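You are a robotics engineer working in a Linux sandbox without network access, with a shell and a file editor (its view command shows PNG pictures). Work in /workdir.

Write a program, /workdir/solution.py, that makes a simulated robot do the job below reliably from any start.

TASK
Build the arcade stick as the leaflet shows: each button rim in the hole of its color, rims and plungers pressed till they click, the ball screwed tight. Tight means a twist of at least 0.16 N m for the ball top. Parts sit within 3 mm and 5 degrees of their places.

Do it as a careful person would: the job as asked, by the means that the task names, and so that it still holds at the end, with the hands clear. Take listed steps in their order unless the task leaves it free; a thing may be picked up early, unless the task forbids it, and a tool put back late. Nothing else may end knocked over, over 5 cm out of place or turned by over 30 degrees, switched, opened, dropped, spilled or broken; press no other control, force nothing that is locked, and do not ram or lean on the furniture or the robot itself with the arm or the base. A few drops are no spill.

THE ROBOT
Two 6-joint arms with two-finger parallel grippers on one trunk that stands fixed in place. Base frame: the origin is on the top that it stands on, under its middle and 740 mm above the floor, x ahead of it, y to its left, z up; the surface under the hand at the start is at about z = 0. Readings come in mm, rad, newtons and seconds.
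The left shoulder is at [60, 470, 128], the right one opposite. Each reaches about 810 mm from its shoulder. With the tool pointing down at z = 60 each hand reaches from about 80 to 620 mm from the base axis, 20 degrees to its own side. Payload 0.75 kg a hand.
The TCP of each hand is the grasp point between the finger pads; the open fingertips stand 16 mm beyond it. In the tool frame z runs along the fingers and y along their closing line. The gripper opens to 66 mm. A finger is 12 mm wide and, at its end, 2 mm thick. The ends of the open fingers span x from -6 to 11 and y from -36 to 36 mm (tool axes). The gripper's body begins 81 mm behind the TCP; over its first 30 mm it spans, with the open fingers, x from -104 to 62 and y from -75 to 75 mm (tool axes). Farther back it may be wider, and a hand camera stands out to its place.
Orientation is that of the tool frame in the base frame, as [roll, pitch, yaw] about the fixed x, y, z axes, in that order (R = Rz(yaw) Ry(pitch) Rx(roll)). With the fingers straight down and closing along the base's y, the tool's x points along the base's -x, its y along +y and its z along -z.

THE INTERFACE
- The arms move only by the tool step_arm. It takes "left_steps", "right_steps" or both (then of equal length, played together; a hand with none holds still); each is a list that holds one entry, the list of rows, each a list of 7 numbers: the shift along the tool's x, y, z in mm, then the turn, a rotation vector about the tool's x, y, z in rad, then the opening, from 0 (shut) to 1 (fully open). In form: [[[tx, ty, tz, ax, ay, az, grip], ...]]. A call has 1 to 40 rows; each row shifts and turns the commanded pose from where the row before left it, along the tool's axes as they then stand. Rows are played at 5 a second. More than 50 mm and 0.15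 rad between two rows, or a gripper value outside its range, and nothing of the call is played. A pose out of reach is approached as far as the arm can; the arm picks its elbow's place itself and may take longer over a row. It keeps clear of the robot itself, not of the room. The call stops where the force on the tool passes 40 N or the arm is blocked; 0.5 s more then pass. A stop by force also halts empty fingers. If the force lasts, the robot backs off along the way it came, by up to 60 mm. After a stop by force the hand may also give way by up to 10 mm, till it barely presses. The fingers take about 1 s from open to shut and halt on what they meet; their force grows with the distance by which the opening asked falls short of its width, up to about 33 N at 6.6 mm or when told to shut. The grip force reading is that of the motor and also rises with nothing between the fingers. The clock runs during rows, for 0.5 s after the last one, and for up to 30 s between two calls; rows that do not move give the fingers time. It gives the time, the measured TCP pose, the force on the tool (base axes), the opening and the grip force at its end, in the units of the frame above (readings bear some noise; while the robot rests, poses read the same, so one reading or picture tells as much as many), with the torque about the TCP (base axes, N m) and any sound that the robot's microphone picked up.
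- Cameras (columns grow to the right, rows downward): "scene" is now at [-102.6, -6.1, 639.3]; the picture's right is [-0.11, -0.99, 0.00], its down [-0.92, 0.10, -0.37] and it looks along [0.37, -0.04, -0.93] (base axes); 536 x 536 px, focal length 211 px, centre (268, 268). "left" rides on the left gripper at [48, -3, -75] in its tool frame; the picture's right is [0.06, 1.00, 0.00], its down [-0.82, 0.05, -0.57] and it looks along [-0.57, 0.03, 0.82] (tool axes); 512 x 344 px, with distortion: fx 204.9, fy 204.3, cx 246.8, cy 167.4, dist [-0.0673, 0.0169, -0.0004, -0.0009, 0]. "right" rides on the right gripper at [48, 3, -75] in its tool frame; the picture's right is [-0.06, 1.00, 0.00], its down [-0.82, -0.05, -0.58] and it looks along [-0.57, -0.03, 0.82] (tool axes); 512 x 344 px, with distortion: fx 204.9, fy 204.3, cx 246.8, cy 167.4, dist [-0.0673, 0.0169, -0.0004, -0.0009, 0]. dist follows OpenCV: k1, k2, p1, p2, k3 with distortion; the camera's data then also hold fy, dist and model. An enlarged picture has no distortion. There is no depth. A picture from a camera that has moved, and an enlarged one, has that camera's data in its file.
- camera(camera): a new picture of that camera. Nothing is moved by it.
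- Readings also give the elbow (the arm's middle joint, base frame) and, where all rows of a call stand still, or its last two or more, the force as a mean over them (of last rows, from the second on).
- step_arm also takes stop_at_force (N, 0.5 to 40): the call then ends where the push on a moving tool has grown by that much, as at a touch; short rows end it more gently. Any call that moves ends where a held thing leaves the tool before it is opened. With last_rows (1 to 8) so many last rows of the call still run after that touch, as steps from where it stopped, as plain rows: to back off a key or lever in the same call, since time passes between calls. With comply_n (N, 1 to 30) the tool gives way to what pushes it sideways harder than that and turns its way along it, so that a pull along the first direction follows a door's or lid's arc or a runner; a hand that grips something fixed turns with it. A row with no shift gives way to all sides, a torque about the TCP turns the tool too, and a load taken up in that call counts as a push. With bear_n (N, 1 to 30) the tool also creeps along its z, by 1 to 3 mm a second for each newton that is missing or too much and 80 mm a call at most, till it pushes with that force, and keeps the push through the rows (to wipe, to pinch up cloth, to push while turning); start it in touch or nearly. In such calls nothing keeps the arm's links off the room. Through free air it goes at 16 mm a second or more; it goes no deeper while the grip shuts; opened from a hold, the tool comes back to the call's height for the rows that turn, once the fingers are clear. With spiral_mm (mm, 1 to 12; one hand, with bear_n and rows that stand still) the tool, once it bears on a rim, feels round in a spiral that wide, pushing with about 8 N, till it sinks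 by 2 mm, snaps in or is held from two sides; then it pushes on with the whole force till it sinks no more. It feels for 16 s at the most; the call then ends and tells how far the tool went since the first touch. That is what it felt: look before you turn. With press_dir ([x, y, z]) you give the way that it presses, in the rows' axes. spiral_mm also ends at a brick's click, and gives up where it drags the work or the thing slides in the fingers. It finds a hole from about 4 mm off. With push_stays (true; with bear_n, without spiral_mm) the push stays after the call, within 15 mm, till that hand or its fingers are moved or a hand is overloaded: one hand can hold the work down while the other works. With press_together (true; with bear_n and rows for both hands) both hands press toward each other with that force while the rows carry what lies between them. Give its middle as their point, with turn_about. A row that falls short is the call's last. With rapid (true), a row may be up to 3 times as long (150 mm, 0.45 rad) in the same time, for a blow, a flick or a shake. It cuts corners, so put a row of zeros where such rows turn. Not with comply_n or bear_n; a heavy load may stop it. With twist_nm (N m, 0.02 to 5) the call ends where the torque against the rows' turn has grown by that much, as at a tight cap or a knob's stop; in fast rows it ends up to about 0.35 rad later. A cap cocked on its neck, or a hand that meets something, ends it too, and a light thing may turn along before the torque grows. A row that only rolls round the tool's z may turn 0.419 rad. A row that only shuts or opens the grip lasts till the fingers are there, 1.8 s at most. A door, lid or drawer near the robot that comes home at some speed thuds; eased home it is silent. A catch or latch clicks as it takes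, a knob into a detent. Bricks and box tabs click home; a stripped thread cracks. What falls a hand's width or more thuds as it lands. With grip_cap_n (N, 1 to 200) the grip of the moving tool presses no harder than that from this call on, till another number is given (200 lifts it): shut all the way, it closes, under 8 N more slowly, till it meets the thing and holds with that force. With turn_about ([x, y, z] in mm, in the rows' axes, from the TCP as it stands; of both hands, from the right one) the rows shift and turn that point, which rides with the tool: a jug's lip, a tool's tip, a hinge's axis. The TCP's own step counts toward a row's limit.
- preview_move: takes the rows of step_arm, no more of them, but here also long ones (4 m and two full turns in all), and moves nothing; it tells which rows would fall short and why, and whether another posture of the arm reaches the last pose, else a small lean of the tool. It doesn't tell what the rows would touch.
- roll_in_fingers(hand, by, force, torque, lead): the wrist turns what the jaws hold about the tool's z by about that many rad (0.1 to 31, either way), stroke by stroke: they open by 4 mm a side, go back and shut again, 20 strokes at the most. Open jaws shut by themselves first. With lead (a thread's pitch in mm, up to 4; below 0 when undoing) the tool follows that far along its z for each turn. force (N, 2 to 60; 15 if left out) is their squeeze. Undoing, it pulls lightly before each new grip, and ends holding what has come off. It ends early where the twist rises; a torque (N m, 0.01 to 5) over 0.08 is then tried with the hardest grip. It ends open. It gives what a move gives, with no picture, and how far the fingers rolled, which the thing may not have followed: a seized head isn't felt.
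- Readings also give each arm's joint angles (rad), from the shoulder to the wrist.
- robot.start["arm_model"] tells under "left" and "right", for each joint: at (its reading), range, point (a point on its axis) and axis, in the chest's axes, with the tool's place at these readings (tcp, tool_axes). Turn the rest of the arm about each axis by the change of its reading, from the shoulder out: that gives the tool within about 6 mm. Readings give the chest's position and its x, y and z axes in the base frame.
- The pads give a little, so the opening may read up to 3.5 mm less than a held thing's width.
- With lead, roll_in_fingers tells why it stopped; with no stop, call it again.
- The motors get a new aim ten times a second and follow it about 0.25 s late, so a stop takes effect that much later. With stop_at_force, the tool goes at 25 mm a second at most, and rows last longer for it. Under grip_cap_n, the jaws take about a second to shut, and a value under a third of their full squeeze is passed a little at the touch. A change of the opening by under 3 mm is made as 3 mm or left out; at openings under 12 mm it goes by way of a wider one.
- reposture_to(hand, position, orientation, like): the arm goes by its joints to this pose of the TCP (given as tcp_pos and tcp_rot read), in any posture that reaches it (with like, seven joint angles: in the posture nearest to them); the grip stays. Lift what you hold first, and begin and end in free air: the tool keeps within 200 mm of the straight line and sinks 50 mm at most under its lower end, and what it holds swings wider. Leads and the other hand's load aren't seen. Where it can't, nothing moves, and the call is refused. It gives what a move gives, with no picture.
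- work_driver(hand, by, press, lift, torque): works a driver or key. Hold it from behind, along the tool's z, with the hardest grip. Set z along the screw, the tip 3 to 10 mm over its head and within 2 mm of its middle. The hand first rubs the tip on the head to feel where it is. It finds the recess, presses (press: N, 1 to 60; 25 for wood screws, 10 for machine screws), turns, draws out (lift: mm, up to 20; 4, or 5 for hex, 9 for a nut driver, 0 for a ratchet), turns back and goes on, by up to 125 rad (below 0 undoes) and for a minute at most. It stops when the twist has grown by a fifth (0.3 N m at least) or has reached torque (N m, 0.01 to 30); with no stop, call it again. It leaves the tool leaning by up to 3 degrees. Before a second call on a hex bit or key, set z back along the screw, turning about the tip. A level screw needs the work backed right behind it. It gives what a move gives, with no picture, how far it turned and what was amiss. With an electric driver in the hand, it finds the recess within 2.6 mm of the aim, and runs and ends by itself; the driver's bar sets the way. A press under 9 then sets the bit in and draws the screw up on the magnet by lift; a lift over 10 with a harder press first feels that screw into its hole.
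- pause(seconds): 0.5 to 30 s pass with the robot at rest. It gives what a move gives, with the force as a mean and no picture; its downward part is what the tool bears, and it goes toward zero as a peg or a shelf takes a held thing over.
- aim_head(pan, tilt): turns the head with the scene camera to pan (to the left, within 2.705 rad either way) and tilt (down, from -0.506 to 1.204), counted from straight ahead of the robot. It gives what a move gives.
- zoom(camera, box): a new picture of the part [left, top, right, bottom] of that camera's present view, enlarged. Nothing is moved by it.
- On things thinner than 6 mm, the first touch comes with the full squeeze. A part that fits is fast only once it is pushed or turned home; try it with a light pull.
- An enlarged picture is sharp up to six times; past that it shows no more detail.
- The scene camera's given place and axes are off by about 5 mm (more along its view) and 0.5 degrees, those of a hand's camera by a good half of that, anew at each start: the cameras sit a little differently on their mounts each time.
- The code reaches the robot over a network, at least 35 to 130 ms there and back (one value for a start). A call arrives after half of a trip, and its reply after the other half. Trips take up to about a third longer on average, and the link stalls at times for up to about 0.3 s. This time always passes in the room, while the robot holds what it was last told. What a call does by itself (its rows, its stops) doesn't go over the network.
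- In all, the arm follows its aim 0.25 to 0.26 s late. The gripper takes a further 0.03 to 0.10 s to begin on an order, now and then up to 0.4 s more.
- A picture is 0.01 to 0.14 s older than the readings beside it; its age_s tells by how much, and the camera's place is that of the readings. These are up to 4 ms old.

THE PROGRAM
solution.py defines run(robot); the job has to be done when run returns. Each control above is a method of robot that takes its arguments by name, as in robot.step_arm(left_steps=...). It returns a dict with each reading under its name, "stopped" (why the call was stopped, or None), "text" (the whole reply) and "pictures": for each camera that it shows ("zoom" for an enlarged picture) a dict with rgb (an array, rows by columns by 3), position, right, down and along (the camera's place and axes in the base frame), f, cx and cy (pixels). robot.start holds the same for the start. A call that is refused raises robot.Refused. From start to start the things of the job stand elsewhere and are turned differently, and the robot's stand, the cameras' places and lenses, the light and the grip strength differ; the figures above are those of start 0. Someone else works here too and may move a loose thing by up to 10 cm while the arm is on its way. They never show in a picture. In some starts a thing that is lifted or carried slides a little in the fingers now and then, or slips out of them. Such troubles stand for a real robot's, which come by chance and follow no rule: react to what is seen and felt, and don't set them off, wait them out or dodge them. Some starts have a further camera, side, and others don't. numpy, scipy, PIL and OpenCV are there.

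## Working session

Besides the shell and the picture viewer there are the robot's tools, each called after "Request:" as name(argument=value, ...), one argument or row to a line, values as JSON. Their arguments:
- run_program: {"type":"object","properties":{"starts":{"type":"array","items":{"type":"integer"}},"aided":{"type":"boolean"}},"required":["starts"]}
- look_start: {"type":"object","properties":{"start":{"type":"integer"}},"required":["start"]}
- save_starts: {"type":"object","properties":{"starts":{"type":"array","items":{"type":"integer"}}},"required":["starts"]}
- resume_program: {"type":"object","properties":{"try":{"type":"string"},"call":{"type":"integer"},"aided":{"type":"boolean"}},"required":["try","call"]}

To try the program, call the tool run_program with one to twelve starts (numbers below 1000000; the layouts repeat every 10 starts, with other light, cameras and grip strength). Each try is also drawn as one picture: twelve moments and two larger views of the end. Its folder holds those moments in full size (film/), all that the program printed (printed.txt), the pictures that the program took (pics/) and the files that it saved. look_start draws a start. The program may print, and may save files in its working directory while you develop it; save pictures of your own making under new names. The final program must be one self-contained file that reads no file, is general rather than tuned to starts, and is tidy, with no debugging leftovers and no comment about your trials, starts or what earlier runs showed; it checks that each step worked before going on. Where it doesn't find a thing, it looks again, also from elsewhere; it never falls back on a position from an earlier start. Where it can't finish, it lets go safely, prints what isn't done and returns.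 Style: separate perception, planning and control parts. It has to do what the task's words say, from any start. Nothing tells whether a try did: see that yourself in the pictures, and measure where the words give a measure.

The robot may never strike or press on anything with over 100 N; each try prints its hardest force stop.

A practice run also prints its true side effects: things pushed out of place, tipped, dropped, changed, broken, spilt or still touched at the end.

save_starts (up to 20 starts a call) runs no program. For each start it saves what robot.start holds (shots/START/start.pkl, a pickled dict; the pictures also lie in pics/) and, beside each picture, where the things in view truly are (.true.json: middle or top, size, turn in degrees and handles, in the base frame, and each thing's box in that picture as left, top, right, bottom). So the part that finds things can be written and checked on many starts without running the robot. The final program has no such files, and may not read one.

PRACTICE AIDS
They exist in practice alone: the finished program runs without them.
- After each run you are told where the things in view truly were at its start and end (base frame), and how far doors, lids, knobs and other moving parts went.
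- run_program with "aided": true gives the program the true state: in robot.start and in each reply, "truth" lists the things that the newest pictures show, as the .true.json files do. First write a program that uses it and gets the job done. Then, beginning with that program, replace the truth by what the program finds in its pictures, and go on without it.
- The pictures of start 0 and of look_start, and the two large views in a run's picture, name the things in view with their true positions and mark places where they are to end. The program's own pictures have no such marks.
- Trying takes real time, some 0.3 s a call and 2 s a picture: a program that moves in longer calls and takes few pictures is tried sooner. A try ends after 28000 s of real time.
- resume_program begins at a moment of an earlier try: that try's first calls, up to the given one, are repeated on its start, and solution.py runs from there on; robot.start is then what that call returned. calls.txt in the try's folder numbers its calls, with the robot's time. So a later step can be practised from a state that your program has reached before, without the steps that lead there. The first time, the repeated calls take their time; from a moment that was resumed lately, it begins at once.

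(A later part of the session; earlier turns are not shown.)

```bash
cd /workdir && cat src/r_job.py src/m_plan.py
```

```text
class Job:
    """Works through the steps of the leaflet."""

    def __init__(self, robot):
        self.robot = robot
        self.scout = Scout(robot)
        self.last_seen = np.array([250.0, 0.0, 0.0])

    @property
    def bench(self):
        return self.scout.bench

    def hand_of(self, arm):
        return self.scout.hands[self.scout.arms.index(arm)]

    def planner(self, without=None):
        return Planner(self.scout.arms, self.bench, without)

    def choose(self, step):
        """The best first move among the parts that would do for a step."""
        if step.kind in self.bench.missing() and not self.scout.hunt(step.kind, self.last_seen):
            raise Trouble(f"no {step.kind.name} was found")
        moves = [self.planner(part).next_move(part, step)
                 for part in self.bench.loose if part.kind is step.kind]
        if not any(moves):
            raise Trouble(f"no hand can bring the {step.kind.name} to its place")
        return min(filter(None, moves), key=lambda move: move.cost)

    def pick(self, hand, move):
        """Looks at a part from close by, and takes it; False if it lies otherwise than planned."""
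        part, kind = move.part, move.part.kind
        hand.gap = min(opening_for(kind), hand.SPAN)
        self.scout.travel(hand, raised(move.pick, HOVER))
        hand.approach(move.pick, [HOVER - 12])
        view = hand.look_at(part.middle, kind.radius + 18)
        seen = recognize(view, [kind], part.middle, self.bench.level_under(part.middle))
        self.bench.loose.remove(part)
        self.last_seen = part.middle
        if seen is None:
            raise Trouble(f"the {kind.name} is not where it was")
        if kind.either_way and seen.frame[:3, 2] @ part.frame[:3, 2] < 0:
            seen = seen.flipped()
        if (np.linalg.norm(seen.middle - part.middle) > 12
                or seen.frame[:3, 2] @ part.frame[:3, 2] < 0.95):
            self.bench.add(seen)
            return False
        spin = turn_onto(part.frame[:3, 2], seen.frame[:3, 2])
        grip = pose(seen.middle - spin @ part.middle, spin) @ move.pick
        hand.approach(grip, (26, 14, 6, 0))
        hand.set_gap(0)
        if abs(hand.width - 2 * kind.radius + 2) > 3.5:
            raise Trouble(f"the fingers missed the {kind.name}")
        frame = inverse(hand.tool) @ seen.frame
        hand.held = Part(kind, along_axis(frame[:3, 3] * [1, 0, 1], frame[:3, 2] * [1, 0, 1]))
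        hand.rise(HOVER)
        return True

    def see_held(self, hand):
        """Measures how the part sits in the fingers."""
        kind, tool, load = hand.held.kind, hand.tool, hand.load
        if hand.width < 2 * kind.radius - 7:
            raise Trouble(f"the {kind.name} slipped out")
        view = hand.look_at(load.middle, kind.radius + 9)
        x, y, z = tool[:3, :3].T
        freedom = freedom_of(load, [2 * x, 0.8 * y, 1.5 * z], [0.05 * y] * (kind is not BALL),
                             apply(tool, PINCH))
        part, share = fit_part(view, load, freedom, 4)
        hand.held = Part(kind, inverse(tool) @ part.frame)
        return share

    def line_up(self, hand, step, near):
        """Brings the held part down to just over its place; gives the pose that would seat it."""
        for heights in ((16, 8), (4, 1.5)):
            self.see_held(hand)
            case = self.scout.see_case(hand, self.bench.seated(step, step.entry).frame[:3, 3])
            entry = hand.carrying(self.bench.seated(step, step.entry, case), near)
            hand.approach(entry, heights)
        return raised(entry, -step.entry)

    def insert(self, hand, step, move):
        """Leads the held part into its place, as far as it goes without force."""
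        self.scout.travel(hand, raised(move.place, step.entry - step.drop + 42))
        for _ in range(3):
            hand.approach(move.place, [step.entry - step.drop + 28])
            seat = self.line_up(hand, step, move.place)
            if hand.sink(raised(seat, step.drop), 6) + step.drop < min(step.entry - 5, step.drop + 9):
                return seat
            hand.relax()
            hand.rise(step.entry + 42 - hand.tool[2, 3] + seat[2, 3])
        raise Trouble(f"the {step.kind.name} does not go into its place")

    def release(self, hand, spare):
        part = hand.load
        hand.set_gap(opening_for(part.kind, spare))
        hand.held = None
        self.last_seen = part.middle
        hand.rise(HOVER)
        return part

    def set_down(self, hand, move):
        self.scout.travel(hand, raised(move.place, HOVER))
        self.see_held(hand)
        tool = hand.carrying(move.goal, move.place)
        hand.approach(tool, (36, 20, 10, 5))
        hand.sink(raised(tool, -8), 3)
        self.bench.add(self.release(hand, 16))

    def press(self, hand, step):
        """Presses with the fingertips on a part that sits in its place; tells if it clicked."""
        gap = 0 if step.kind.band else 2 * step.kind.radius - 7.5
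        top = self.bench.seated(step, step.kind.height).frame[:3, 3]
        arm, tool = self.planner().fingertip_press(top, gap, hand.arm, hand.tool)
        if arm is None:
            raise Trouble(f"the fingertips do not reach the {step.kind.name}")
        hand = self.hand_of(arm)
        hand.gap, snaps = gap, hand.snaps
        self.scout.travel(hand, raised(tool, 36))
        hand.approach(tool, [24])
        case = self.scout.see_case(hand, top)
        tool = pose(self.bench.seated(step, step.kind.height, case).frame[:3, 3] - top) @ tool
        hand.approach(tool, (14, 8, 4))
        hand.sink(raised(tool, -8), 55, stride=4)
        hand.relax()
        hand.rise(40)
        return hand.snaps > snaps

    def screw(self, hand):
        for _ in range(4):
            hand.note(self.robot.roll_in_fingers(hand=hand.side, by=31, lead=1.0, torque=0.2))
            hand.lose_track()

    def fit(self, hand, step, move):
        snaps = hand.snaps
        self.insert(hand, step, move)
        self.release(hand, 8)
        if step.where != "on the shaft" and hand.snaps == snaps and not self.press(hand, step):
            raise Trouble(f"the {step.kind.name} did not click")

    def do(self, step):
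        for _ in range(6):
            move = self.choose(step)
            hand = self.hand_of(move.arm)
            if self.pick(hand, move):
                if move.final:
                    self.fit(hand, step, move)
                    self.bench.done.append(step)
                    return
                self.set_down(hand, move)
        raise Trouble("too many tries")


YAWS = np.arange(24) * np.pi / 12
LEANS = np.radians(np.arange(-172.5, 181, 7.5))
HOVER = 52.0
OPEN_HAND = np.vstack([BODY_POINTS, finger_points(66)])


def in_sight(distance):
    """A point of the tool's frame that the camera sees well, at this distance."""
    return np.array([48, 0, -75]) + distance * np.array([-0.24, 0, 0.97])


def calibration_poses(arm, room, case, count):
    """Poses that look at the case from postures as unlike as can be, in order of wrist roll."""
    tools = np.concatenate([tools_at(case[:3, 3], in_sight(distance), YAWS,
                                     (-0.5, -0.25, 0.05, 0.35, 0.6)) for distance in (190, 260)])
    tools = tools[arm.strain(tools) + room.crowding(tools, OPEN_HAND, ((38, 35),)) < 2.5]
    if len(tools) < count:
        return tools
    traits = np.column_stack(arm.bends(tools)) / [110, 0.4, 0.4, 1.2]
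    chosen = [int(np.argmax(traits[:, 3]))]
    while len(chosen) < count:
        apart = np.linalg.norm(traits[:, None] - traits[chosen], axis=2).min(axis=1)
        chosen.append(int(np.argmax(apart)))
    return tools[sorted(chosen, key=lambda k: traits[k, 3])]


def search_points(bench):
    """A coarse grid over the table and the case's top, where parts may lie."""
    points = PLACES[110:440:15, 130:680:15].reshape(-1, 3)
    return points + UP * (10 + CASE_TOP * bench.on_case(points))[:, None]


def lookouts(arm, lens, room, blinds, points):
    """Poses to search from, and for each one the points that its camera has a good view of."""
    spots = [np.array([x, y, 10.0]) for x in range(40, 601, 70) for y in range(-480, 481, 80)]
    tools = np.concatenate([tools_at(spot, in_sight(255), YAWS[::3], (-0.15, 0.25))
                            for spot in spots if np.linalg.norm(spot - arm.foot) < 620])
    tools = tools[arm.strain(tools) < 2.2]
    tools = tools[room.crowding(tools, OPEN_HAND, ((36, 35),)) == 0]
    corners = points[:, None] + circle(26, 0, 6)
    sights = []
    for tool in tools:
        lens.camera = arm.camera(tool)
        rays = lens.camera[:3, 3] - points
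        clear = [blinds.gaps(points + share * rays, 0) > 0 for share in (0.06, 0.15, 0.4)]
        sights.append(lens.sees(lens.project(corners)).all(axis=1) & np.all(clear, axis=0)
                      & (unit(rays)[:, 2] > 0.7))
    return tools, np.array(sights).reshape(len(tools), len(points))


@lru_cache(None)
def grips(kind):
    """Poses of the tool in a part's frame, by lean and yaw.

    An upright hand holds the ball on the wrist's axis, so that it can turn it."""
    if kind is BALL:
        return np.array([tools_at(UP * BALL_CENTRE, [3, 0, 9] if lean else [0, 0, 7], YAWS, [lean])
                         for lean in LEANS])
    rows = []
    for lean in LEANS:
        corner = 4 * abs(np.cos(lean)) + 5 * abs(np.sin(lean))
        height = kind.hold + corner if abs(lean) < 1.8 else kind.height - 10 - corner
        rows.append(tools_at(UP * height, PINCH, YAWS, [lean]))
    return np.array(rows)


def opening_for(kind, spare=16):
    return 2 * kind.radius + spare


@dataclass
class Move:
    """One arm takes a part with one of its grips, and brings it to a goal with another yaw."""
    part: Part
    arm: Arm
    pick: np.ndarray
    place: np.ndarray
    goal: Part
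    final: bool
    cost: float


class Planner:
    """Weighs the ways of taking hold of a part: by the joints' strain, the room around, the lean
    of the hand, and how low that brings its camera."""

    STOPOVER = 9.0

    def __init__(self, arms, bench, without=None):
        self.arms, self.bench = arms, bench
        self.room = bench.room([arm.foot for arm in arms], without)
        self.clutter = bench.clutter()

    def costs(self, arm, tools, gap, hover=HOVER):
        costs = np.full(tools.shape[:-2], BARRED)
        usable = (tools[..., 2, 2] < -0.5) & (abs(tools[..., 2, 1]) < 0.14)
        costs[usable] = np.maximum(arm.strain(tools[usable]),
                                   arm.strain(raised(tools[usable], hover)))
        usable = costs < BARRED
        if usable.any():
            tools = tools[usable]
            for local, margins in ((finger_points(gap), CLOSE), (BODY_POINTS, CLEAR)):
                costs[usable] += self.room.crowding(tools, local, margins)
                costs[usable] += np.minimum(self.clutter.crowding(tools, local, margins) / 2, 10)
            costs[usable] += 11.5 * (1 + tools[:, 2, 2]) + 12 * ramp(-tools[:, 2, 0], 0.55, 0.87)
        return costs

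    def grip_costs(self, part, spare=16, hover=HOVER):
        """The cost of each grip of a part, by arm, lean and yaw."""
        tools, gap = part.frame @ grips(part.kind), opening_for(part.kind, spare)
        return np.array([self.costs(arm, tools, gap, hover) for arm in self.arms])

    def stopovers(self, part, goal):
        """Ways of setting a part down on the table in between, each with a cost of its detour."""
        def detour(spot):
            return (np.linalg.norm(spot - part.middle) + np.linalg.norm(spot - goal.middle)) / 250

        poses = stances(part.kind, 0.0)[:1]
        if part.frame[2, 2] < 0.9:
            poses += [Part(part.kind, along_axis(UP * part.kind.radius, heading(yaw)))
                      for yaw in YAWS[::3]]
        return [(Part(part.kind, pose(spot) @ each.frame), self.STOPOVER + detour(spot))
                for spot in sorted(self.bench.free_spots(), key=detour)[:90] for each in poses]

    def next_move(self, part, step):
        """The first move of the cheapest chain that brings the part to the step's place."""
        goal = self.bench.seated(step, step.drop)
        ways = [part, part.flipped()] if part.kind.either_way and part.frame[2, 2] < 0.5 else [part]
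        starts = np.array([self.grip_costs(way) for way in ways])
        first = starts.min(axis=(0, 3))
        stops, tolls = [goal], np.zeros(1)
        tables = [self.grip_costs(goal, 8, step.entry - step.drop + 40)]
        if part.kind is BALL:
            tables[0][:, LEANS != 0] = BARRED
        if (first + tables[0].min(axis=2)).min() > first.min() + self.STOPOVER + 4:
            more = self.stopovers(part, goal)
            stops, tolls = stops + [stop for stop, _ in more], np.array([0] + [t for _, t in more])
            tables += [self.grip_costs(stop) for stop in stops[1:]]
        best = np.array(tables).min(axis=3)
        onward = np.r_[0, np.full(len(stops) - 1, np.inf)]
        for _ in range(3):
            after = (best + onward[:, None, None]).min(axis=0)
            onward[1:] = tolls[1:] + (best[1:] + after).min(axis=(1, 2), initial=np.inf)
        totals = first + best + onward[:, None, None]
        if totals.min() >= BARRED:
            return None
        stop, arm, lean = np.unravel_index(np.argmin(totals), totals.shape)
        way, yaw = np.unravel_index(np.argmin(starts[:, arm, lean]), (len(ways), len(YAWS)))
        pick = ways[way].frame @ grips(part.kind)[lean, yaw]
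        places = stops[stop].frame @ grips(part.kind)[lean]
        rolls = self.arms[arm].bends(np.array([pick, *places]))[3]
        place = places[np.argmin(tables[stop][arm, lean] + 0.2 * abs(rolls[1:] - rolls[0]))]
        part.frame = ways[way].frame
        return Move(part, self.arms[arm], pick, place, stops[stop], stop == 0, totals.min())

    def fingertip_press(self, top, gap, last_arm, near):
        """The arm and the pose in which its fingertips, this far apart, press best on a point."""
        tools = np.concatenate([tools_at(top, TIPS + [4 * np.clip(lean / 0.15, -1, 1), 0, 0], YAWS,
                                         [lean]) for lean in LEANS[abs(LEANS) < 0.7]])
        costs = [self.costs(arm, tools, gap, 30) + 2 * arm.strain(tools)
                 + (0.5 * abs(arm.bends(tools)[3] - arm.bends(near)[3]) if arm is last_arm else 4)
                 for arm in self.arms]
        arm, k = np.unravel_index(np.argmin(costs), np.shape(costs))
        return (self.arms[arm], tools[k]) if np.min(costs) < BARRED else (None, None)
```

```bash
cd /workdir && cat src/q_scout.py src/l_room.py src/f_bench.py
```

```text
class Scout:
    """Takes the hands around the table, and finds out with their cameras what is where."""

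    def __init__(self, robot):
        self.robot = robot
        self.hands = [Hand(robot, side) for side in ("left", "right")]
        self.arms = [hand.arm for hand in self.hands]
        self.bench = None

    def room(self, without=None):
        return self.bench.room([arm.foot for arm in self.arms], without)

    @staticmethod
    def berth(hand):
        return pose(hand.arm.foot + [290, 0, 200], facing(0))

    def park(self, hand):
        if np.linalg.norm(hand.tool[:3, 3] - self.berth(hand)[:3, 3]) > 40:
            self.move(hand, self.berth(hand))

    def move(self, hand, goal):
        hand.anchor()
        local = [BODY_POINTS, finger_points(max(hand.gap, hand.width))]
        local += [hand.held.points[::3]] if hand.held else []
        route = plan_route(hand.arm, self.room(), np.vstack(local), hand.tool, goal)
        if route is None or not hand.follow(route):
            raise Trouble(f"the {hand.side} hand did not get to its goal")

    def travel(self, hand, goal):
        """Moves a hand through free air, with the other one out of its way."""
        self.park(self.hands[1 - self.hands.index(hand)])
        self.move(hand, goal)

    def find_case(self):
        view = View(self.robot.start["pictures"]["scene"])
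        case, votes = search_case(view, (270, 0), 220, np.radians(np.arange(0, 360, 2)))
        self.bench = Bench(case)

    def calibrate(self, hand):
        """Looks at the case from several postures, and fits the arm's errors to what it sees."""
        case, sightings = self.bench.case, []
        yaws = azimuth(case[:3, 0]) + np.radians(np.arange(-10, 11, 2))
        for tool in calibration_poses(hand.arm, self.room(), case, 8):
            self.travel(hand, tool)
            hand.play([hand.command] * 2)
            view = hand.look(case_corners(case, 10 if len(sightings) < 2 else -10))
            seen, _ = search_case(view, case[:2, 3], 60, yaws)
            seen, count = fit_case(view, seen, 15, 0.08, slacks=(6, 5, 4, 3, 2, 1.5, 1, 1))
            if count > 120:
                pixels, owners = trace_circles(view, seen, 1.0)
                sightings.append((view.reading, view.rays(pixels) @ view.camera[:3, :3], owners))
                misses = hand.arm.calibrate(case, sightings)
        if len(sightings) < 4 or max(misses) > 0.6:
            raise Trouble(f"the {hand.side} hand's views of the case do not agree")

    def scan(self, hand, colors):
        """One look around: a closer look at each patch that may be a part, and the bare table."""
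        view = hand.look()
        labels = label_pixels(view)
        for color in colors:
            for point in self.bench.suspects(view, labels, color):
                kinds = [kind for kind in KINDS if kind.color == color]
                part = recognize(hand.look_at(point, 34), kinds, point, 0.0)
                if part:
                    self.bench.add(part)
        self.bench.take_in(view, labels)

    def search(self, weigh, found, least):
        """Looks around from the poses that show most of what is still wanted, till found() or till
        no pose shows as much as `least`.  weigh(points) tells how much each is wanted at first."""
        points, room = search_points(self.bench), self.room()
        blinds = self.bench.room([arm.foot for arm in self.arms], guess=False)
        wanted = weigh(points)
        options = [(hand, *lookouts(hand.arm, hand.lens, room, blinds, points))
                   for hand in self.hands]
        last = self.hands[1]
        while not found():
            choices = []
            for hand, tools, sights in options:
                away = np.linalg.norm(tools[:, :3, 3] - hand.tool[:3, 3], axis=1)
                worth = (sights @ wanted) / (1 + away / 900 + 0.7 * (hand is not last))
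                k = np.argmax(worth)
                choices.append((worth[k], hand, tools[k], sights[k]))
            worth, last, tool, sight = max(choices, key=lambda choice: choice[0])
            if worth < least:
                return False
            wanted = np.where(sight, 0.08 * wanted, wanted)
            last.gap = last.SPAN
            self.travel(last, tool)
            last.play([last.command])
            missing = {kind.color for kind in self.bench.missing()}
            self.scan(last, [color for color in SEARCH_ORDER if color in missing])
        return True

    def hunt(self, kind, near):
        """Looks for a part that is not where it was, beginning around that place."""
        def weigh(points):
            return 0.02 + np.exp(-np.sum((points - near)[:, :2] ** 2, axis=1) / 130 ** 2)

        return self.search(weigh, lambda: kind not in self.bench.missing(), 0.05)

    def see_case(self, hand, point):
        """The case as a hand sees it around a point.  The bench follows where it has moved."""
        bench = self.bench
        case, count = fit_case(hand.look_at(point, 60), bench.case, slacks=(4.5, 3, 2, 1))
        if count < 50:
            raise Trouble("the case is not where it was")
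        bench.case = pose([*case[:2, 3], CASE_TOP], turn(UP * azimuth(case[:3, 0])))
        return case

    def survey(self):
        bench = self.bench
        self.search(lambda points: 1.0 - bench.on_case(points), lambda: False, 9)
        bench.place_leaflet()
        self.search(lambda points: 1.0 - bench.on_case(points) - 0.9 * bench.is_bare(points),
                    lambda: not bench.missing(), 0.5)


PINCH = np.array([4.0, 0.0, 12.0])   # where the ends of the pads hold a part, in the tool's frame
TIPS = np.array([4.0, 0.0, 16.0])


def box_points(low, high, step):
    spans = [np.linspace(a, b, int((b - a) / step) + 2) for a, b in zip(low, high)]
    return np.stack(np.meshgrid(*spans), -1).reshape(-1, 3)


def finger_points(gap):
    """Points on the fingers when they stand this far apart, in the tool's frame."""
    points = []
    for back in (0, 4, 8, 14, 20, 28, 36, 46, 58, 70, 85):
        near, far = 9 + 0.19 * back, -1 - 0.38 * back
        thick, thin = 2 + min(0.47 * back, 26), 2 + 0.11 * back
        for x, y in ((near, 0), (near, thick), (far, thin), ((near + far) / 2, (thick + thin) / 2)):
            points += [(x, sign * (gap / 2 + y), 16 - back) for sign in (-1, 1)]
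    return np.array(points)


BODY_POINTS = np.vstack([box_points((-45, -75, -125), (40, 75, -81), 28),
                         box_points((-104, -25, -111), (-60, 25, -81), 28),
                         box_points((-115, -25, -160), (-115, 25, -111), 28),
                         box_points((-35, -35, -235), (35, 35, -160), 45),
                         [(x, y, z) for x, z in ((65, -63), (78, -82), (48, -75), (60, -120))
                          for y in (-24, 0, 24)]])


CLOSE = ((2, -2), (4, -2), (8, -2))
CLEAR = ((6, 4), (16, 9), (30, 20))
WIDE = ((8, 12), (20, 24), (34, 34))


def glide(first, last, step=30.0, long_way=False):
    """Poses on the straight way to the last one, turning about the vertical as asked."""
    spin = wrap(azimuth(last[:3, 1]) - azimuth(first[:3, 1]))
    spin -= long_way * np.copysign(2 * np.pi, spin)
    tip = turn_vector(first[:3, :3].T @ turn(-UP * spin) @ last[:3, :3])
    shift = last[:3, 3] - first[:3, 3]
    count = int(max(np.linalg.norm(shift) / step, np.linalg.norm([spin, *tip]) / 0.115)) + 1
    return [pose(first[:3, 3] + share * shift,
                 turn(UP * spin * share) @ first[:3, :3] @ turn(tip * share))
            for share in np.arange(1, count + 1) / count]


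def plan_route(arm, room, local, first, last):
    """The cheapest of several ways between two poses, or None if the joints allow none."""
    inward = -np.sign(arm.foot[1])
    lowest = max(first[2, 3], last[2, 3])
    ways = [([first, last], False)]
    for height in [lowest] + [z for z in (110, 140, 175, 220) if z > lowest + 10]:
        start, end = (raised(tool, height - tool[2, 3]) for tool in (first, last))
        ways += [([first, start, end, last], long_way) for long_way in (False, True)]
        for bearing in (0.3, 0.8):
            place = arm.foot + 310 * heading(inward * bearing) + UP * height
            via = pose(place, facing(inward * bearing))
            ways += [([first, start, via, end, last], False), ([first, via, last], False)]
    best = (np.inf, None)
    for corners, long_way in ways:
        route = []
        for a, b in zip(corners, corners[1:]):
            if np.abs(a - b).max() > 1e-6:
                route += glide(a, b, long_way=long_way and a is corners[1]) + [b]
        tools = np.array(route or [last])
        used = arm.usage(tools)
        if used.max() < max(1.05, arm.usage(first) + 0.02):
            cost = np.sum(0.6 * used ** 2 + room.crowding(tools, local, WIDE) + 0.3)
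            best = min(best, (cost, tools), key=lambda way: way[0])
    return best[1]


BARRED = 1000.0


class Heights:
    """How high things stand on the table, on a grid."""

    CELL, CORNER, SHAPE = 2.0, np.array([-250.0, -800.0]), (525, 800)

    def __init__(self):
        self.map = np.zeros(self.SHAPE, np.float32)
        self.grown = {}

    @classmethod
    def cells(cls, points):
        return (np.asarray(points)[..., :2] - cls.CORNER) / cls.CELL

    @classmethod
    def places(cls):
        rows, cols = np.indices(cls.SHAPE)
        return np.stack([cls.CORNER[0] + cls.CELL * rows, cls.CORNER[1] + cls.CELL * cols,
                         0.0 * rows], -1)

    def add(self, points, height=None):
        """Adds a convex thing by points on it."""
        corners = cv2.convexHull(np.round(8 * self.cells(points)[:, ::-1]).astype(np.int32))
        layer = np.zeros_like(self.map)
        cv2.fillConvexPoly(layer, corners, float(height or np.max(points[:, 2])), shift=3)
        np.maximum(self.map, layer, out=self.map)

    def around(self, margin):
        """The map with all things made wider by the margin."""
        steps = round(margin / self.CELL)
        if steps == 0:
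            return self.map
        if steps not in self.grown:
            shape = cv2.MORPH_RECT if steps % 5 in (2, 4) else cv2.MORPH_CROSS
            self.grown[steps] = cv2.dilate(self.around((steps - 1) * self.CELL),
                                           cv2.getStructuringElement(shape, (3, 3)))
        return self.grown[steps]

    def gaps(self, points, margin):
        """How far the points are above the widened things."""
        cells = np.clip(np.round(self.cells(points)).astype(int), 0, np.array(self.SHAPE) - 1)
        return points[..., 2] - self.around(margin)[cells[..., 0], cells[..., 1]]

    def crowding(self, tools, local, margins):
        """A cost of these poses for points of the tool: BARRED within the first of the margins
        (sideways, upward), less within the others."""
        points = local @ tools[:, :3, :3].transpose(0, 2, 1) + tools[:, None, :3, 3]
        return sum(cost * (self.gaps(points, side).min(axis=1) < above)
                   for cost, (side, above) in zip((BARRED, 4, 1), margins))


PLACES = Heights.places()


def case_corners(case, grow=0.0):
    x, y = CASE_HALF + grow
    return apply(case, [(-x, -y, 0), (-x, y, 0), (x, y, 0), (x, -y, 0)])


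def leaflet_slices(frame, half):
    """The wedge as a stair of flat slices that encloses it."""
    back, top = LEAFLET_TOP / 18
    return [apply(frame, [(x, y, top * (k + 1)) for x in (back * k, LEAFLET_DEPTH)
                          for y in (-half, half)]) for k in range(18)]


def find_leaflet(evidence):
    """The leaflet's frame: it covers its own width of table, with bare table before and beside."""
    offsets = Heights.CELL * (np.indices((281, 281)).transpose(1, 2, 0) - 140)
    best = (-np.inf, None)
    for yaw in np.radians(np.arange(-30, 31)):
        x, y = np.moveaxis(offsets @ turn(UP * yaw)[:2, :2], -1, 0)
        under = (x > 0) & (x < 60) & (abs(y) < LEAFLET_HALF)
        around = (x > -20) & (x < 60) & (abs(y) < LEAFLET_HALF + 20) & ~under
        kernel = around / around.sum() - under / under.sum()
        scores = cv2.filter2D(evidence, -1, kernel.astype(np.float32))
        at = np.unravel_index(np.argmax(scores), scores.shape)
        best = max(best, (scores[at], pose(PLACES[at], turn(UP * yaw))), key=lambda fit: fit[0])
    return best[1] if best[0] > 1.0 else None


class Bench:
    """What is known of the table and the things on it."""

    def __init__(self, case):
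        self.case, self.leaflet = case, None
        self.loose, self.done = [], []
        self.bare = np.zeros(Heights.SHAPE, bool)
        self.covered = np.zeros(Heights.SHAPE, bool)

    def seated(self, step, above=0.0, case=None):
        case = self.case if case is None else case
        return Part(step.kind, along_axis(apply(case, step.seat + UP * above), case[:3, 2]))

    def parts(self):
        return self.loose + [self.seated(step) for step in self.done]

    def missing(self):
        """The kinds of which the steps need more than are known."""
        return [kind for kind in KINDS if sum(step.kind is kind for step in STEPS)
                > sum(part.kind is kind for part in self.parts())]

    def add(self, part):
        self.loose = [other for other in self.loose
                      if np.linalg.norm(other.middle - part.middle) > 14] + [part]
        self.covered &= np.linalg.norm(PLACES - part.middle * [1, 1, 0], axis=-1) > (
            part.kind.radius + 9)

    def on_case(self, points):
        return np.all(np.abs(apply(inverse(self.case), points)[..., :2]) < CASE_HALF, axis=-1)

    def level_under(self, point):
        return CASE_TOP if self.on_case(point) else 0.0

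    def is_bare(self, points):
        """Whether the table has been seen all around these points."""
        rows, cols = np.round(Heights.cells(points)).astype(int).T
        return cv2.erode(self.bare.astype(np.uint8), disk(8))[rows, cols] > 0

    def room(self, feet=(), without=None, guess=True):
        """The heights of all known things, the robot's own pole and arm bases among them.

        Till the leaflet is found, the guess is a wider one that stands right behind the case."""
        room, corners = Heights(), case_corners(self.case, 2)
        things = [corners, apply(self.case, SHAFT + circle(5, SHAFT_TOP + 1)), circle(60, 700),
                  *(foot + circle(105, 200) for foot in feet),
                  *(part.points for part in self.parts() if part is not without)]
        if self.leaflet is not None:
            things += leaflet_slices(self.leaflet, LEAFLET_HALF + 4)
        elif guess:
            things += leaflet_slices(pose([corners[:, 0].max(), 0, 0]), LEAFLET_HALF + 70)
        for points in things:
            room.add(points)
        return room

    def clutter(self):
        """Things of unknown shape: where the table was looked at and never seen."""
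        clutter = Heights()
        unknown = (self.covered & ~self.bare).astype(np.uint8)
        clutter.map[cv2.morphologyEx(unknown, cv2.MORPH_OPEN, disk(3)) > 0] = 40
        return clutter

    def free_spots(self):
        """Places with bare table all around, on a coarse grid."""
        free = self.bare & (self.room().map == 0)
        space = Heights.CELL * cv2.distanceTransform(free.astype(np.uint8), cv2.DIST_L2, 3)
        return PLACES[::20, ::20][space[::20, ::20] > 40]

    def known_pixels(self, view, with_case):
        known = np.zeros_like(view.hidden)
        things = [part.points for part in self.parts()]
        if with_case:
            corners = case_corners(self.case)
            things.append(np.linspace(corners, np.roll(corners, 1, axis=0), 12).reshape(-1, 3))
            things[-1] = np.vstack([things[-1], things[-1] * [1, 1, 0]])
        for points in things:
            known |= view.mask(view.silhouette(points), 3)
        return known

    def take_in(self, view, labels):
        """Notes where a view shows bare table, and where something that is not known."""
        pixels = view.project(PLACES)
        seen = view.sees(pixels) & (np.linalg.norm(PLACES - view.camera[:3, 3], axis=-1) < 430)
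        table = view.sample(pixels, (labels == LABELS.index("table")).astype(np.float32)) > 0.9
        known = view.sample(pixels, self.known_pixels(view, True)) > 0
        self.bare |= seen & table & ~known
        self.covered |= seen & ~table & ~known

    def place_leaflet(self):
        self.leaflet = find_leaflet(np.where(self.bare, 1, -1.0 * self.covered).astype(np.float32))

    def suspects(self, view, labels, color):
        """Where patches of this color lie on the table that may be parts not yet known."""
        known = self.known_pixels(view, True)
        table = labels == LABELS.index("table")
        for hull in patches(view, labels, color, 0.8):
            point = view.on_level(centre_of(hull), 12)[0]
            scale = view.scale(point)
            inside = view.mask(hull)
            around = (view.mask(hull, 14 * scale) > inside) & (view.hidden == 0)
            if (np.linalg.norm(point - view.camera[:3, 3]) < 400 and point[2] < view.camera[2, 3]
                    and 9 < np.sqrt(cv2.contourArea(hull)) / scale < 52
                    and view.sees(np.vstack([hull + 2, hull - 2])).all()
                    and known[inside > 0].mean() < 0.5 and table[around].mean() > 0.25):
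                yield point
```

```bash
cd /workdir && cat src/c_view.py src/d_outline.py src/e_find.py
```

```text
# ----------------------------------------------------------------------------------------------
# Perception
# ----------------------------------------------------------------------------------------------

class View:
    """A picture, its lens, and the best known pose of its camera."""

    def __init__(self, picture):
        self.rgb = np.asarray(picture["rgb"])[..., :3].astype(np.float32)
        self.size = np.array(self.rgb.shape[1::-1])
        self.focal = np.array([picture["f"], picture.get("fy") or picture["f"]], float)
        self.centre = np.array([picture["cx"], picture["cy"]], float)
        self.lens = np.array(picture["dist"], float) if "dist" in picture else np.zeros(5)
        axes = np.column_stack([picture[k] for k in ("right", "down", "along")])
        self.camera = pose(picture["position"], Rotation.from_matrix(axes).as_matrix())
        self.hidden = np.zeros(self.rgb.shape[:2], np.uint8)
        self.steps = {}

    def edges(self, blur):
        if blur not in self.steps:
            self.steps[blur] = Edges(self, blur)
        return self.steps[blur]

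    def silhouette(self, points):
        return cv2.convexHull(self.project(points).astype(np.float32))[:, 0]

    def mask(self, hull, grow=0):
        """The pixels in a convex outline, made wider by so many."""
        mask = np.zeros_like(self.hidden)
        corners = np.round(np.clip(hull, -3e4, 3e4) - 0.5).astype(np.int32)
        cv2.fillConvexPoly(mask, corners, 1)
        return cv2.polylines(mask, [corners], True, 1, 2 * int(grow) + 1)

    def project(self, points):
        """Pixels of the points; those behind or far beside the camera land off the picture."""
        local = apply(inverse(self.camera), points)
        xy = local[..., :2] / np.maximum(local[..., 2:], 1e-3)
        x, y = np.moveaxis(np.clip(xy, -2.5, 2.5), -1, 0)
        k1, k2, p1, p2 = self.lens[:4]
        rr = x * x + y * y
        grow = 1 + k1 * rr + k2 * rr * rr
        xy = np.stack([x * grow + 2 * p1 * x * y + p2 * (rr + 2 * x * x),
                       y * grow + p1 * (rr + 2 * y * y) + 2 * p2 * x * y], -1)
        return self.centre + self.focal * xy

    def rays(self, pixels):
        """Directions in the world in which the pixels look."""
        xy = (np.asarray(pixels, float).reshape(-1, 1, 2) - self.centre) / self.focal
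        xy = cv2.undistortPointsIter(xy, np.eye(3), self.lens, None, None, (3, 20, 1e-7))[:, 0]
        return np.column_stack([xy, np.ones(len(xy))]) @ self.camera[:3, :3].T

    def on_level(self, pixels, height):
        rays = self.rays(pixels)
        return self.camera[:3, 3] + rays * ((height - self.camera[2, 3]) / rays[:, 2:])

    def shows(self, pixels, border=1):
        return np.all((pixels > border) & (pixels < self.size - border), axis=-1)

    def sees(self, pixels):
        """Which pixels lie in the picture and off the fingers."""
        cols, rows = np.moveaxis(np.clip(pixels, 0, self.size - 1).astype(int), -1, 0)
        return self.shows(pixels) & (self.hidden[rows, cols] == 0)

    def sample(self, pixels, image=None):
        grid = (pixels - 0.5).astype(np.float32)
        return cv2.remap(self.rgb if image is None else image, grid, None, cv2.INTER_LINEAR,
                         borderMode=cv2.BORDER_REPLICATE)

    def scale(self, point):
        """Pixels to the mm at a point."""
        return self.focal[0] / max(apply(inverse(self.camera), point)[2], 1.0)


def box_around(view, points):
    """The part of the view that shows these points: of its shape, and a sixth of it at least."""
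    if points is None:
        return [0, 0, *view.size.tolist()]
    pixels = np.clip(view.project(points), 0, view.size)
    low, high = pixels.min(axis=0), pixels.max(axis=0)
    size = view.size * np.clip(np.max((high - low) / view.size), 1 / 6, 1)
    corner = np.clip((low + high - size) / 2, 0, view.size - size)
    return np.round(np.r_[corner, corner + size]).astype(int).tolist()


def hue_sat_val(rgb):
    return cv2.split(cv2.cvtColor(rgb.astype(np.float32) / 255, cv2.COLOR_RGB2HSV))


def ramp(x, low, high):
    return np.clip((x - low) / (high - low), 0, 1)


def hue_gap(hue, other):
    return np.abs((hue - other + 180) % 360 - 180)


def ring_kernel(inner, outer):
    span = np.arange(-int(outer) - 1, int(outer) + 2)
    radius = np.hypot(*np.meshgrid(span, span))
    kernel = ramp(radius, inner - 0.5, inner + 0.5) * ramp(radius, outer + 0.5, outer - 0.5)
    return (kernel / kernel.sum()).astype(np.float32)


def search_case(view, middle, reach, yaws):
    """Coarse pose of the case from its colored rings, and how many rings speak for it."""
    cell, pad = 2.0, 75
    count = int(reach / cell) + pad
    xs, ys = np.meshgrid(*[middle[i] + cell * np.arange(-count, count + 1) for i in (0, 1)])
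    pixels = view.project(np.stack([xs, ys, np.full_like(xs, CASE_TOP)], -1))
    hue, sat, val = hue_sat_val(view.sample(pixels) * view.shows(pixels)[..., None])
    votes = {}
    for name in HOLES:
        member = ramp(hue_gap(hue, TINTS[name][0]), 30, 12)
        member *= ramp(sat, 0.1, 0.3) * ramp(val, 0.15, 0.35)
        radius = 19 if name in SMALL else 22
        ring = cv2.filter2D(member, -1, ring_kernel((radius - 6) / cell, (radius - 1) / cell))
        around = cv2.filter2D(member, -1, ring_kernel((radius + 1) / cell, (radius + 6) / cell))
        votes[name] = np.maximum(ring - around, 0)
    best, side = (-1.0, None), 2 * (count - pad) + 1
    for yaw in yaws:
        axes, total = turn(UP * yaw), 0
        for name, xy in HOLES.items():
            col, row = pad + np.round(axes[:2, :2] @ xy / cell).astype(int)
            total = total + votes[name][row:row + side, col:col + side]
        row, col = np.unravel_index(np.argmax(total), total.shape)
        if total[row, col] > best[0]:
            at = row + pad, col + pad
            best = float(total[row, col]), pose([xs[at], ys[at], CASE_TOP], axes)
    return best[1], best[0]


def peak_of(scores):
    """For each row, the place of its highest score, to a fraction of a step."""
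    rows = np.arange(len(scores))
    at = np.clip(np.argmax(scores, axis=1), 1, scores.shape[1] - 2)
    before, top, after = (scores[rows, at + k] for k in (-1, 0, 1))
    inside = (top >= before) & (top >= after)
    bend = np.minimum(before - 2 * top + after, -1e-9)
    return at + np.clip(0.5 * (before - after) / bend, -0.5, 0.5), np.where(inside, top, -np.inf)


def trace_circles(view, case, slack):
    """Pixels on the printed white circles near where they should be, with each one's circle."""
    step = 0.1
    white = view.rgb.min(axis=2)
    found, owners = [], []
    for middle, radius, width in CIRCLES:
        angles = np.linspace(0, 2 * np.pi, int(radius * 2.5), endpoint=False)
        spokes = np.stack([np.cos(angles), np.sin(angles), 0 * angles], -1)
        flank = int((width / 2 + 1.3) / step)
        reach = int(slack / step) + flank + 8
        offsets = step * np.arange(-reach, reach + 1)
        origin = np.r_[middle, 0]
        pixels = view.project(apply(case, origin + spokes[:, None] * (radius + offsets)[:, None]))
        seen = view.shows(pixels).all(axis=1)
        if seen.sum() < 5:
            continue
        profile = view.sample(pixels[seen], white)
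        line = cv2.blur(profile, (int(width / step) | 1, 1))[:, flank + 8:-flank - 8]
        ground = cv2.blur(profile, (11, 1))
        sides = np.maximum(ground[:, 8:-2 * flank - 8], ground[:, 2 * flank + 8:-8])
        at, _ = peak_of(line)
        index = np.arange(len(at)), np.round(at).astype(int)
        good = (line - sides)[index] > np.maximum(10, 0.15 * line[index])
        good &= (at > 1) & (at < line.shape[1] - 2)
        radii = radius + offsets[flank + 8] + step * at[good]
        found.append(view.project(apply(case, origin + spokes[seen][good] * radii[:, None])))
        owners.append(np.tile(np.r_[middle, radius], (good.sum(), 1)))
    if not found:
        return np.zeros((0, 2)), np.zeros((0, 3))
    return np.concatenate(found), np.concatenate(owners)


def circle_misses(camera, rays, owners):
    """How far off their circles these rays of a camera meet the top, in the case's frame."""
    along = rays @ camera[:3, :3].T
    hits = camera[:2, 3] - along[:, :2] * (camera[2, 3] / along[:, 2:])
    return np.linalg.norm(hits - owners[:, :2], axis=1) - owners[:, 2]


def fit_case(view, guess, shift=3.0, tilt=0.02, slacks=(3.5, 2.0, 1.0)):
    """The case's pose as the view sees it, and the number of points that lie on its circles.

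    Shift and tilt tell how far off the guess is likely to be."""
    eye = view.camera[:3, 3]
    spread = np.r_[[shift] * 3, [tilt] * 3]
    case, change, fitting = guess, np.zeros(6), 0
    grain = max(0.06, 0.15 / view.scale(guess[:3, 3]))

    def moved(change):
        return pose(eye + change[:3], turn(change[3:])) @ pose(-eye) @ guess

    for slack in slacks:
        pixels, owners = trace_circles(view, case, slack)
        if len(pixels) < 25:
            return guess, 0
        rays = view.rays(pixels) @ view.camera[:3, :3]

        def misses(change):
            return circle_misses(inverse(moved(change)) @ view.camera, rays, owners)

        soft = max(slack / 5, 1.5 * grain)
        change = robust_fit(misses, change, spread, soft, 3 * grain)
        case = moved(change)
        fitting = int(np.sum(np.abs(misses(change)) < 3.5 * grain))
    return case, fitting


def robust_fit(misses, start, spread, soft, noise, rounds=6):
    """Least squares that heeds misses beyond soft ever less; spread is a prior around zero."""
    x = np.array(start, float)
    for _ in range(rounds):
        now = misses(x)
        slopes = np.column_stack([(misses(x + 1e-3 * step) - now) / 1e-3
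                                  for step in np.diag(spread)])
        weighted = slopes.T / (1 + (now / soft) ** 2) / noise ** 2
        x -= spread * np.linalg.solve(weighted @ slopes + np.eye(len(x)),
                                      weighted @ now + x / spread)
    return x


def hull_of(view, frame, piece):
    """Corners of a convex piece's silhouette: in the part's frame, and in pixels."""
    points = np.concatenate([circle(r, h) for r, h in piece])
    pixels = view.project(apply(frame, points))
    order = cv2.convexHull(pixels.astype(np.float32), returnPoints=False)[:, 0]
    return points[order], pixels[order]


def within(hull, pixels, margin=0.0):
    contour = hull.astype(np.float32)
    return np.array([cv2.pointPolygonTest(contour, (float(u), float(v)), True) > margin
                     for u, v in pixels], bool)


def along_loop(points, pixels, count):
    """Evenly spaced points on a closed line, with the line's normals in the picture."""
    points, pixels = np.vstack([points, points[:1]]), np.vstack([pixels, pixels[:1]])
    sides = np.diff(pixels, axis=0)
    lengths = np.maximum(np.linalg.norm(sides, axis=1), 1e-9)
    run = np.r_[0, np.cumsum(lengths)]
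    stations = (np.arange(count) + 0.5) * run[-1] / count
    side = np.searchsorted(run, stations) - 1
    share = ((stations - run[side]) / lengths[side])[:, None]
    return (points[side] * (1 - share) + points[side + 1] * share,
            sides[side][:, ::-1] * [1, -1] / lengths[side, None])


def outline(view, kind, frame):
    """Points of the part (in its own frame) on the edges that the view should show; normals."""
    hulls = [hull_of(view, frame, piece) for piece in kind.pieces]
    points, normals = [], []
    for k, (corners, pixels) in enumerate(hulls):
        spots, sides = along_loop(corners, pixels, 72)
        keep = np.ones(len(spots), bool)
        for _, other in hulls[:k] + hulls[k + 1:]:
            keep &= ~within(other, view.project(apply(frame, spots)))
        points.append(spots[keep])
        normals.append(sides[keep])
    eye = apply(inverse(frame), view.camera[:3, 3])
    for radius, height, face in kind.creases:
        ring = circle(radius, height)
        spots, sides = along_loop(ring, view.project(apply(frame, ring)), 36)
        facing = np.column_stack([face[0] * spots[:, :2] / radius, np.full(len(spots), face[1])])
        sight = eye - spots
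        keep = np.sum(facing * sight, axis=1) > 0.2 * np.linalg.norm(sight, axis=1)
        points.append(spots[keep])
        normals.append(sides[keep])
    points, normals = np.concatenate(points), np.concatenate(normals)
    keep = view.sees(view.project(apply(frame, points)))
    return points[keep], normals[keep]


OFFSETS = np.arange(-70, 71) * 0.05


class Edges:
    """The color steps in a view."""

    def __init__(self, view, blur):
        self.view = view
        smooth = cv2.GaussianBlur(16 * np.sqrt(view.rgb + 8), (0, 0), blur)
        self.du = cv2.Sobel(smooth, cv2.CV_32F, 1, 0) * (blur / 8)
        self.dv = cv2.Sobel(smooth, cv2.CV_32F, 0, 1) * (blur / 8)

    def strength(self, pixels, normals):
        """How strongly the color steps across, and not along, a line with these normals."""
        du, dv = self.view.sample(pixels, self.du), self.view.sample(pixels, self.dv)
        nu, nv = normals[:, 0, None, None], normals[:, 1, None, None]
        step = np.linalg.norm(du * nu + dv * nv, axis=-1)
        step -= np.linalg.norm(du * nv - dv * nu, axis=-1)
        return np.maximum(step, 0) * self.view.shows(pixels)

    def best_shift(self, pixels, normals, reach):
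        """The shift in the picture that lays most of these edge points on edges."""
        span = np.linspace(-reach, reach, 2 * int(min(reach, 22)) + 1)
        shifts = np.stack(np.meshgrid(span, span), -1).reshape(-1, 2)
        steps = self.strength(pixels[:, None] + shifts, normals)
        score = np.mean(steps / (steps + 4), axis=0)
        score *= 1 - 0.1 * np.sum(shifts ** 2, axis=1) / reach ** 2
        return shifts[np.argmax(score)]

    def crossings(self, pixels, normals, scale):
        """For each point, how clear an edge (0 to 1) crosses its normal at each of the OFFSETS."""
        steps = self.strength(pixels[:, None] + normals[:, None] * scale * OFFSETS[:, None], normals)
        return (steps >= maximum_filter1d(steps, 5)) * ramp(steps, 0.5, 1.5) * steps / (steps + 1.5)


def edge_slopes(view, frame, points, normals, freedom):
    """How many mm each row of freedom moves each edge point along its normal."""
    pixels = view.project(apply(frame, points))
    moves = [view.project(apply(nudge(frame, 1e-3 * row), points)) - pixels for row in freedom]
    return np.sum(np.array(moves) * normals, axis=2).T / (1e-3 * view.scale(frame[:3, 3]))


def best_match(crossings, slopes, start, widths):
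    """The change of the pose that lays most edge points on edges, and the share that it lays.

    Many changes are tried, ever closer around the best so far, with ever less tolerance."""
    dice, best = np.random.default_rng(0), start[None]
    step = OFFSETS[1] - OFFSETS[0]
    for width in widths:
        tolerance = max(0.6 * width, 0.3)
        bump = -(np.arange(-tolerance, tolerance + 0.01, step) / tolerance) ** 2
        table = grey_dilation(crossings, structure=bump[None])
        stiffness = slopes.T @ slopes * len(start) / (len(slopes) * width ** 2) + np.eye(len(start))
        tries = dice.multivariate_normal(0 * start, np.linalg.inv(stiffness), 900)
        tries = np.vstack([best, best[dice.integers(len(best), size=len(tries))] + tries])
        at = np.round(((tries - start) @ slopes.T - OFFSETS[0]) / step).astype(int)
        hits = table[np.arange(len(table)), np.clip(at, 0, len(OFFSETS) - 1)]
        order = np.argsort(0.004 * np.sum(tries ** 2, axis=1) - hits.mean(axis=1))
        best = tries[order[:20]]
    return best.mean(axis=0), float(np.mean(hits[order[0]] > 0.15))


def fit_part(view, part, freedom, reach):
    """Moves a part till its edges lie on those in the view.

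    Each row of freedom is a likely change of its pose; reach is how far off it may be, in mm.
    Gives the moved part and the share of its edge points that found their edge."""
    change, share, scale = np.zeros(len(freedom)), 0.0, view.scale(part.middle)
    for widths in (None, (1.3, 0.8, 0.5, 0.3), (0.8, 0.45, 0.25, 0.12, 0.06)):
        frame = nudge(part.frame, change @ freedom)
        points, normals = outline(view, part.kind, frame)
        if len(points) < 15:
            return part, 0.0
        pixels = view.project(apply(frame, points))
        slopes = edge_slopes(view, frame, points, normals, freedom)
        if widths:
            crossings = view.edges(1).crossings(pixels, normals, scale)
            change, share = best_match(crossings, slopes, change, widths)
        else:
            rough = view.edges(max(1, round(reach * scale / 22)))
            shifts = normals @ rough.best_shift(pixels, normals, reach * scale) / scale
            change = np.linalg.solve(slopes.T @ slopes + 8 * np.eye(len(change)), slopes.T @ shifts)
    return Part(part.kind, nudge(part.frame, change @ freedom)), share


LABELS = [*TINTS, "table", "black", "hidden"]
# The inside of a rim may look red or black, so those colors come last.
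SEARCH_ORDER = [*(color for color in TINTS if color != "red"), "red", "black"]


def chroma(hue, sat):
    return sat * np.exp(1j * np.radians(hue))


def label_pixels(view):
    """For each pixel, which of the LABELS it looks like.  Shade deepens the table's color."""
    hue, sat, val = hue_sat_val(cv2.GaussianBlur(view.rgb, (0, 0), 0.7))
    tint = chroma(hue, sat)
    wood = (view.hidden == 0) & (val > 0.25) & (hue_gap(hue, 36) < 12) & (abs(sat - 0.52) < 0.26)
    table, light = chroma(36, 0.57), 0.65
    if wood.mean() > 0.1:
        table, light = chroma(np.median(hue[wood]), np.median(sat[wood])), np.median(val[wood])
    shaded = table * (1 + 0.7 * ramp(val / light, 1, 0.4))
    misses = [abs(tint - chroma(*own)) for own in TINTS.values()]
    labels = np.argmin([*misses, np.minimum(abs(tint - table), abs(tint - shaded))], axis=0)
    grey = labels == LABELS.index("white")
    labels[val < np.where(grey, 0.5, 0.3) * light] = LABELS.index("black")
    labels[view.hidden > 0] = LABELS.index("hidden")
    return labels


def disk(radius):
    return cv2.getStructuringElement(cv2.MORPH_ELLIPSE, (2 * max(round(radius), 1) + 1,) * 2)


def centre_of(hull):
    moments = cv2.moments(hull)
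    return np.array([moments["m10"], moments["m01"]]) / max(moments["m00"], 1e-9)


def patches(view, labels, color, scale):
    """Convex outlines of the patches of one color, at about so many pixels to the mm."""
    mask = (labels == LABELS.index(color)).astype(np.uint8)
    mask = cv2.morphologyEx(mask, cv2.MORPH_OPEN, disk(0.6 * scale))
    mask = cv2.morphologyEx(mask, cv2.MORPH_CLOSE, disk(3 * scale))
    contours, _ = cv2.findContours(mask, cv2.RETR_EXTERNAL, cv2.CHAIN_APPROX_SIMPLE)
    hulls = [cv2.convexHull(contour)[:, 0].astype(np.float32) + 0.5 for contour in contours]
    return [hull for hull in hulls if cv2.contourArea(hull) > (7 * scale) ** 2]


def overlap(hull, other):
    common = cv2.intersectConvexConvex(hull, other)[0]
    return common / (cv2.contourArea(hull) + cv2.contourArea(other) - common)


def stances(kind, level):
    """The ways in which a part may rest on a level: upright first, then the others."""
    axes = [UP]
    if kind not in (COVER, BALL):
        slope = 0.23 if kind in RIMS.values() else 0.0
        axes += [heading(yaw) + UP * slope for yaw in np.arange(16) * np.pi / 8]
        axes += [] if kind.either_way else [-UP]
    frames = [along_axis(np.zeros(3), axis) for axis in axes]
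    return [Part(kind, pose(UP * (level - apply(frame, kind.points)[:, 2].min())) @ frame)
            for frame in frames]


def freedom_of(part, shifts, turns, pivot):
    """Changes of a part's pose: these shifts, and these turns about the pivot."""
    arm = part.frame[:3, 3] - pivot
    return np.array([*(np.r_[shift, 0, 0, 0] for shift in shifts),
                     *(np.r_[np.cross(spin, arm), spin] for spin in turns)])


def freedom_at_rest(part, shift):
    """The likely changes of the pose of a part that rests on something."""
    axis = part.frame[:3, 2]
    rise = 12.0 if part.kind is COVER else 2.5
    turns = [0.2 * UP, 0.05 * across(axis)[0]] if abs(axis[2]) < 0.95 else []
    return freedom_of(part, np.diag([shift, shift, rise]), turns, part.middle)


def band_contrast(view, part):
    """How much more clearly a plunger's grey band shows at its foot than at its top."""
    eye = apply(inverse(part.frame), view.camera[:3, 3])
    ring = circle(part.kind.radius, 0)
    ring = ring[unit(ring) @ unit(eye - part.kind.middle) > 0.25]
    if len(ring) < 5:
        return 0.0
    band, top = part.kind.band, part.kind.height
    heights = np.array([band, band + 4.5, top - band - 4.5, top - band])
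    pixels = view.project(apply(part.frame, ring + heights[:, None, None] * UP))
    shades = np.log(view.sample(pixels)[..., 2] + 20)
    sign = 1 if part.kind is BLACK else -1
    return sign * float(np.median(shades[0] - shades[1]) - np.median(shades[3] - shades[2]))


def right_way_up(view, part):
    """The part, turned end for end where its band or its sameness asks for that."""
    rise = part.frame[2, 2]
    if part.kind.either_way:
        return part.flipped() if rise < -0.5 else part
    if part.kind.band and band_contrast(view, part) + 0.12 * rise < 0:
        return part.flipped()
    return part


def true_color(view, part):
    """A rim, as the one of its size whose hue it has."""
    if part.kind not in RIMS.values():
        return part
    inside = (view.mask(view.silhouette(part.points)) > 0) & (view.hidden == 0)
    hue, sat, val = (channel[inside] for channel in hue_sat_val(view.rgb))
    mean = np.degrees(np.angle(np.sum(chroma(hue, sat) * val ** 2)))
    alike = [kind for kind in RIMS.values() if kind.radius == part.kind.radius]
    return Part(min(alike, key=lambda kind: hue_gap(mean, TINTS[kind.color][0])), part.frame)


def identify(view, hull, kinds, level):
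    """The part that explains a patch best, and a score of up to 1."""
    guesses = []
    for kind in kinds:
        for part in stances(kind, level):
            shift = view.on_level(centre_of(hull), part.middle[2])[0] - part.middle
            guess = Part(kind, pose(shift) @ part.frame)
            guesses.append((overlap(view.silhouette(guess.points), hull), guess))
    guesses.sort(key=lambda guess: -guess[0])
    results = [(None, 0.0)]
    for rank, (match, guess) in enumerate(guesses):
        rise = guess.frame[2, 2]
        if match > 0.3 and (rank < 4 or abs(rise) > 0.95):
            part, share = fit_part(view, guess, freedom_at_rest(guess, 5), 7)
            match = overlap(view.silhouette(part.points), hull)
            floating = not -7 < part.middle[2] - guess.middle[2] < (20 if part.kind is COVER else 7)
            score = 0.65 * share + 0.3 * match + 0.05 * (rise > 0.95) - 0.3 * floating
            results.append((true_color(view, right_way_up(view, part)), score))
    return max(results, key=lambda result: result[1])


def recognize(view, kinds, point, level):
    """The part of one of these kinds, all of one color, that lies at the point; or None."""
    scale = view.scale(point)
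    pixel = tuple(view.project(point).tolist())
    hulls = patches(view, label_pixels(view), kinds[0].color, scale)
    hulls = [hull for hull in hulls if cv2.pointPolygonTest(hull, pixel, True) > -10 * scale]
    if not hulls:
        return None
    part, score = identify(view, max(hulls, key=cv2.contourArea), kinds, level)
    return part if score > 0.66 else None
```

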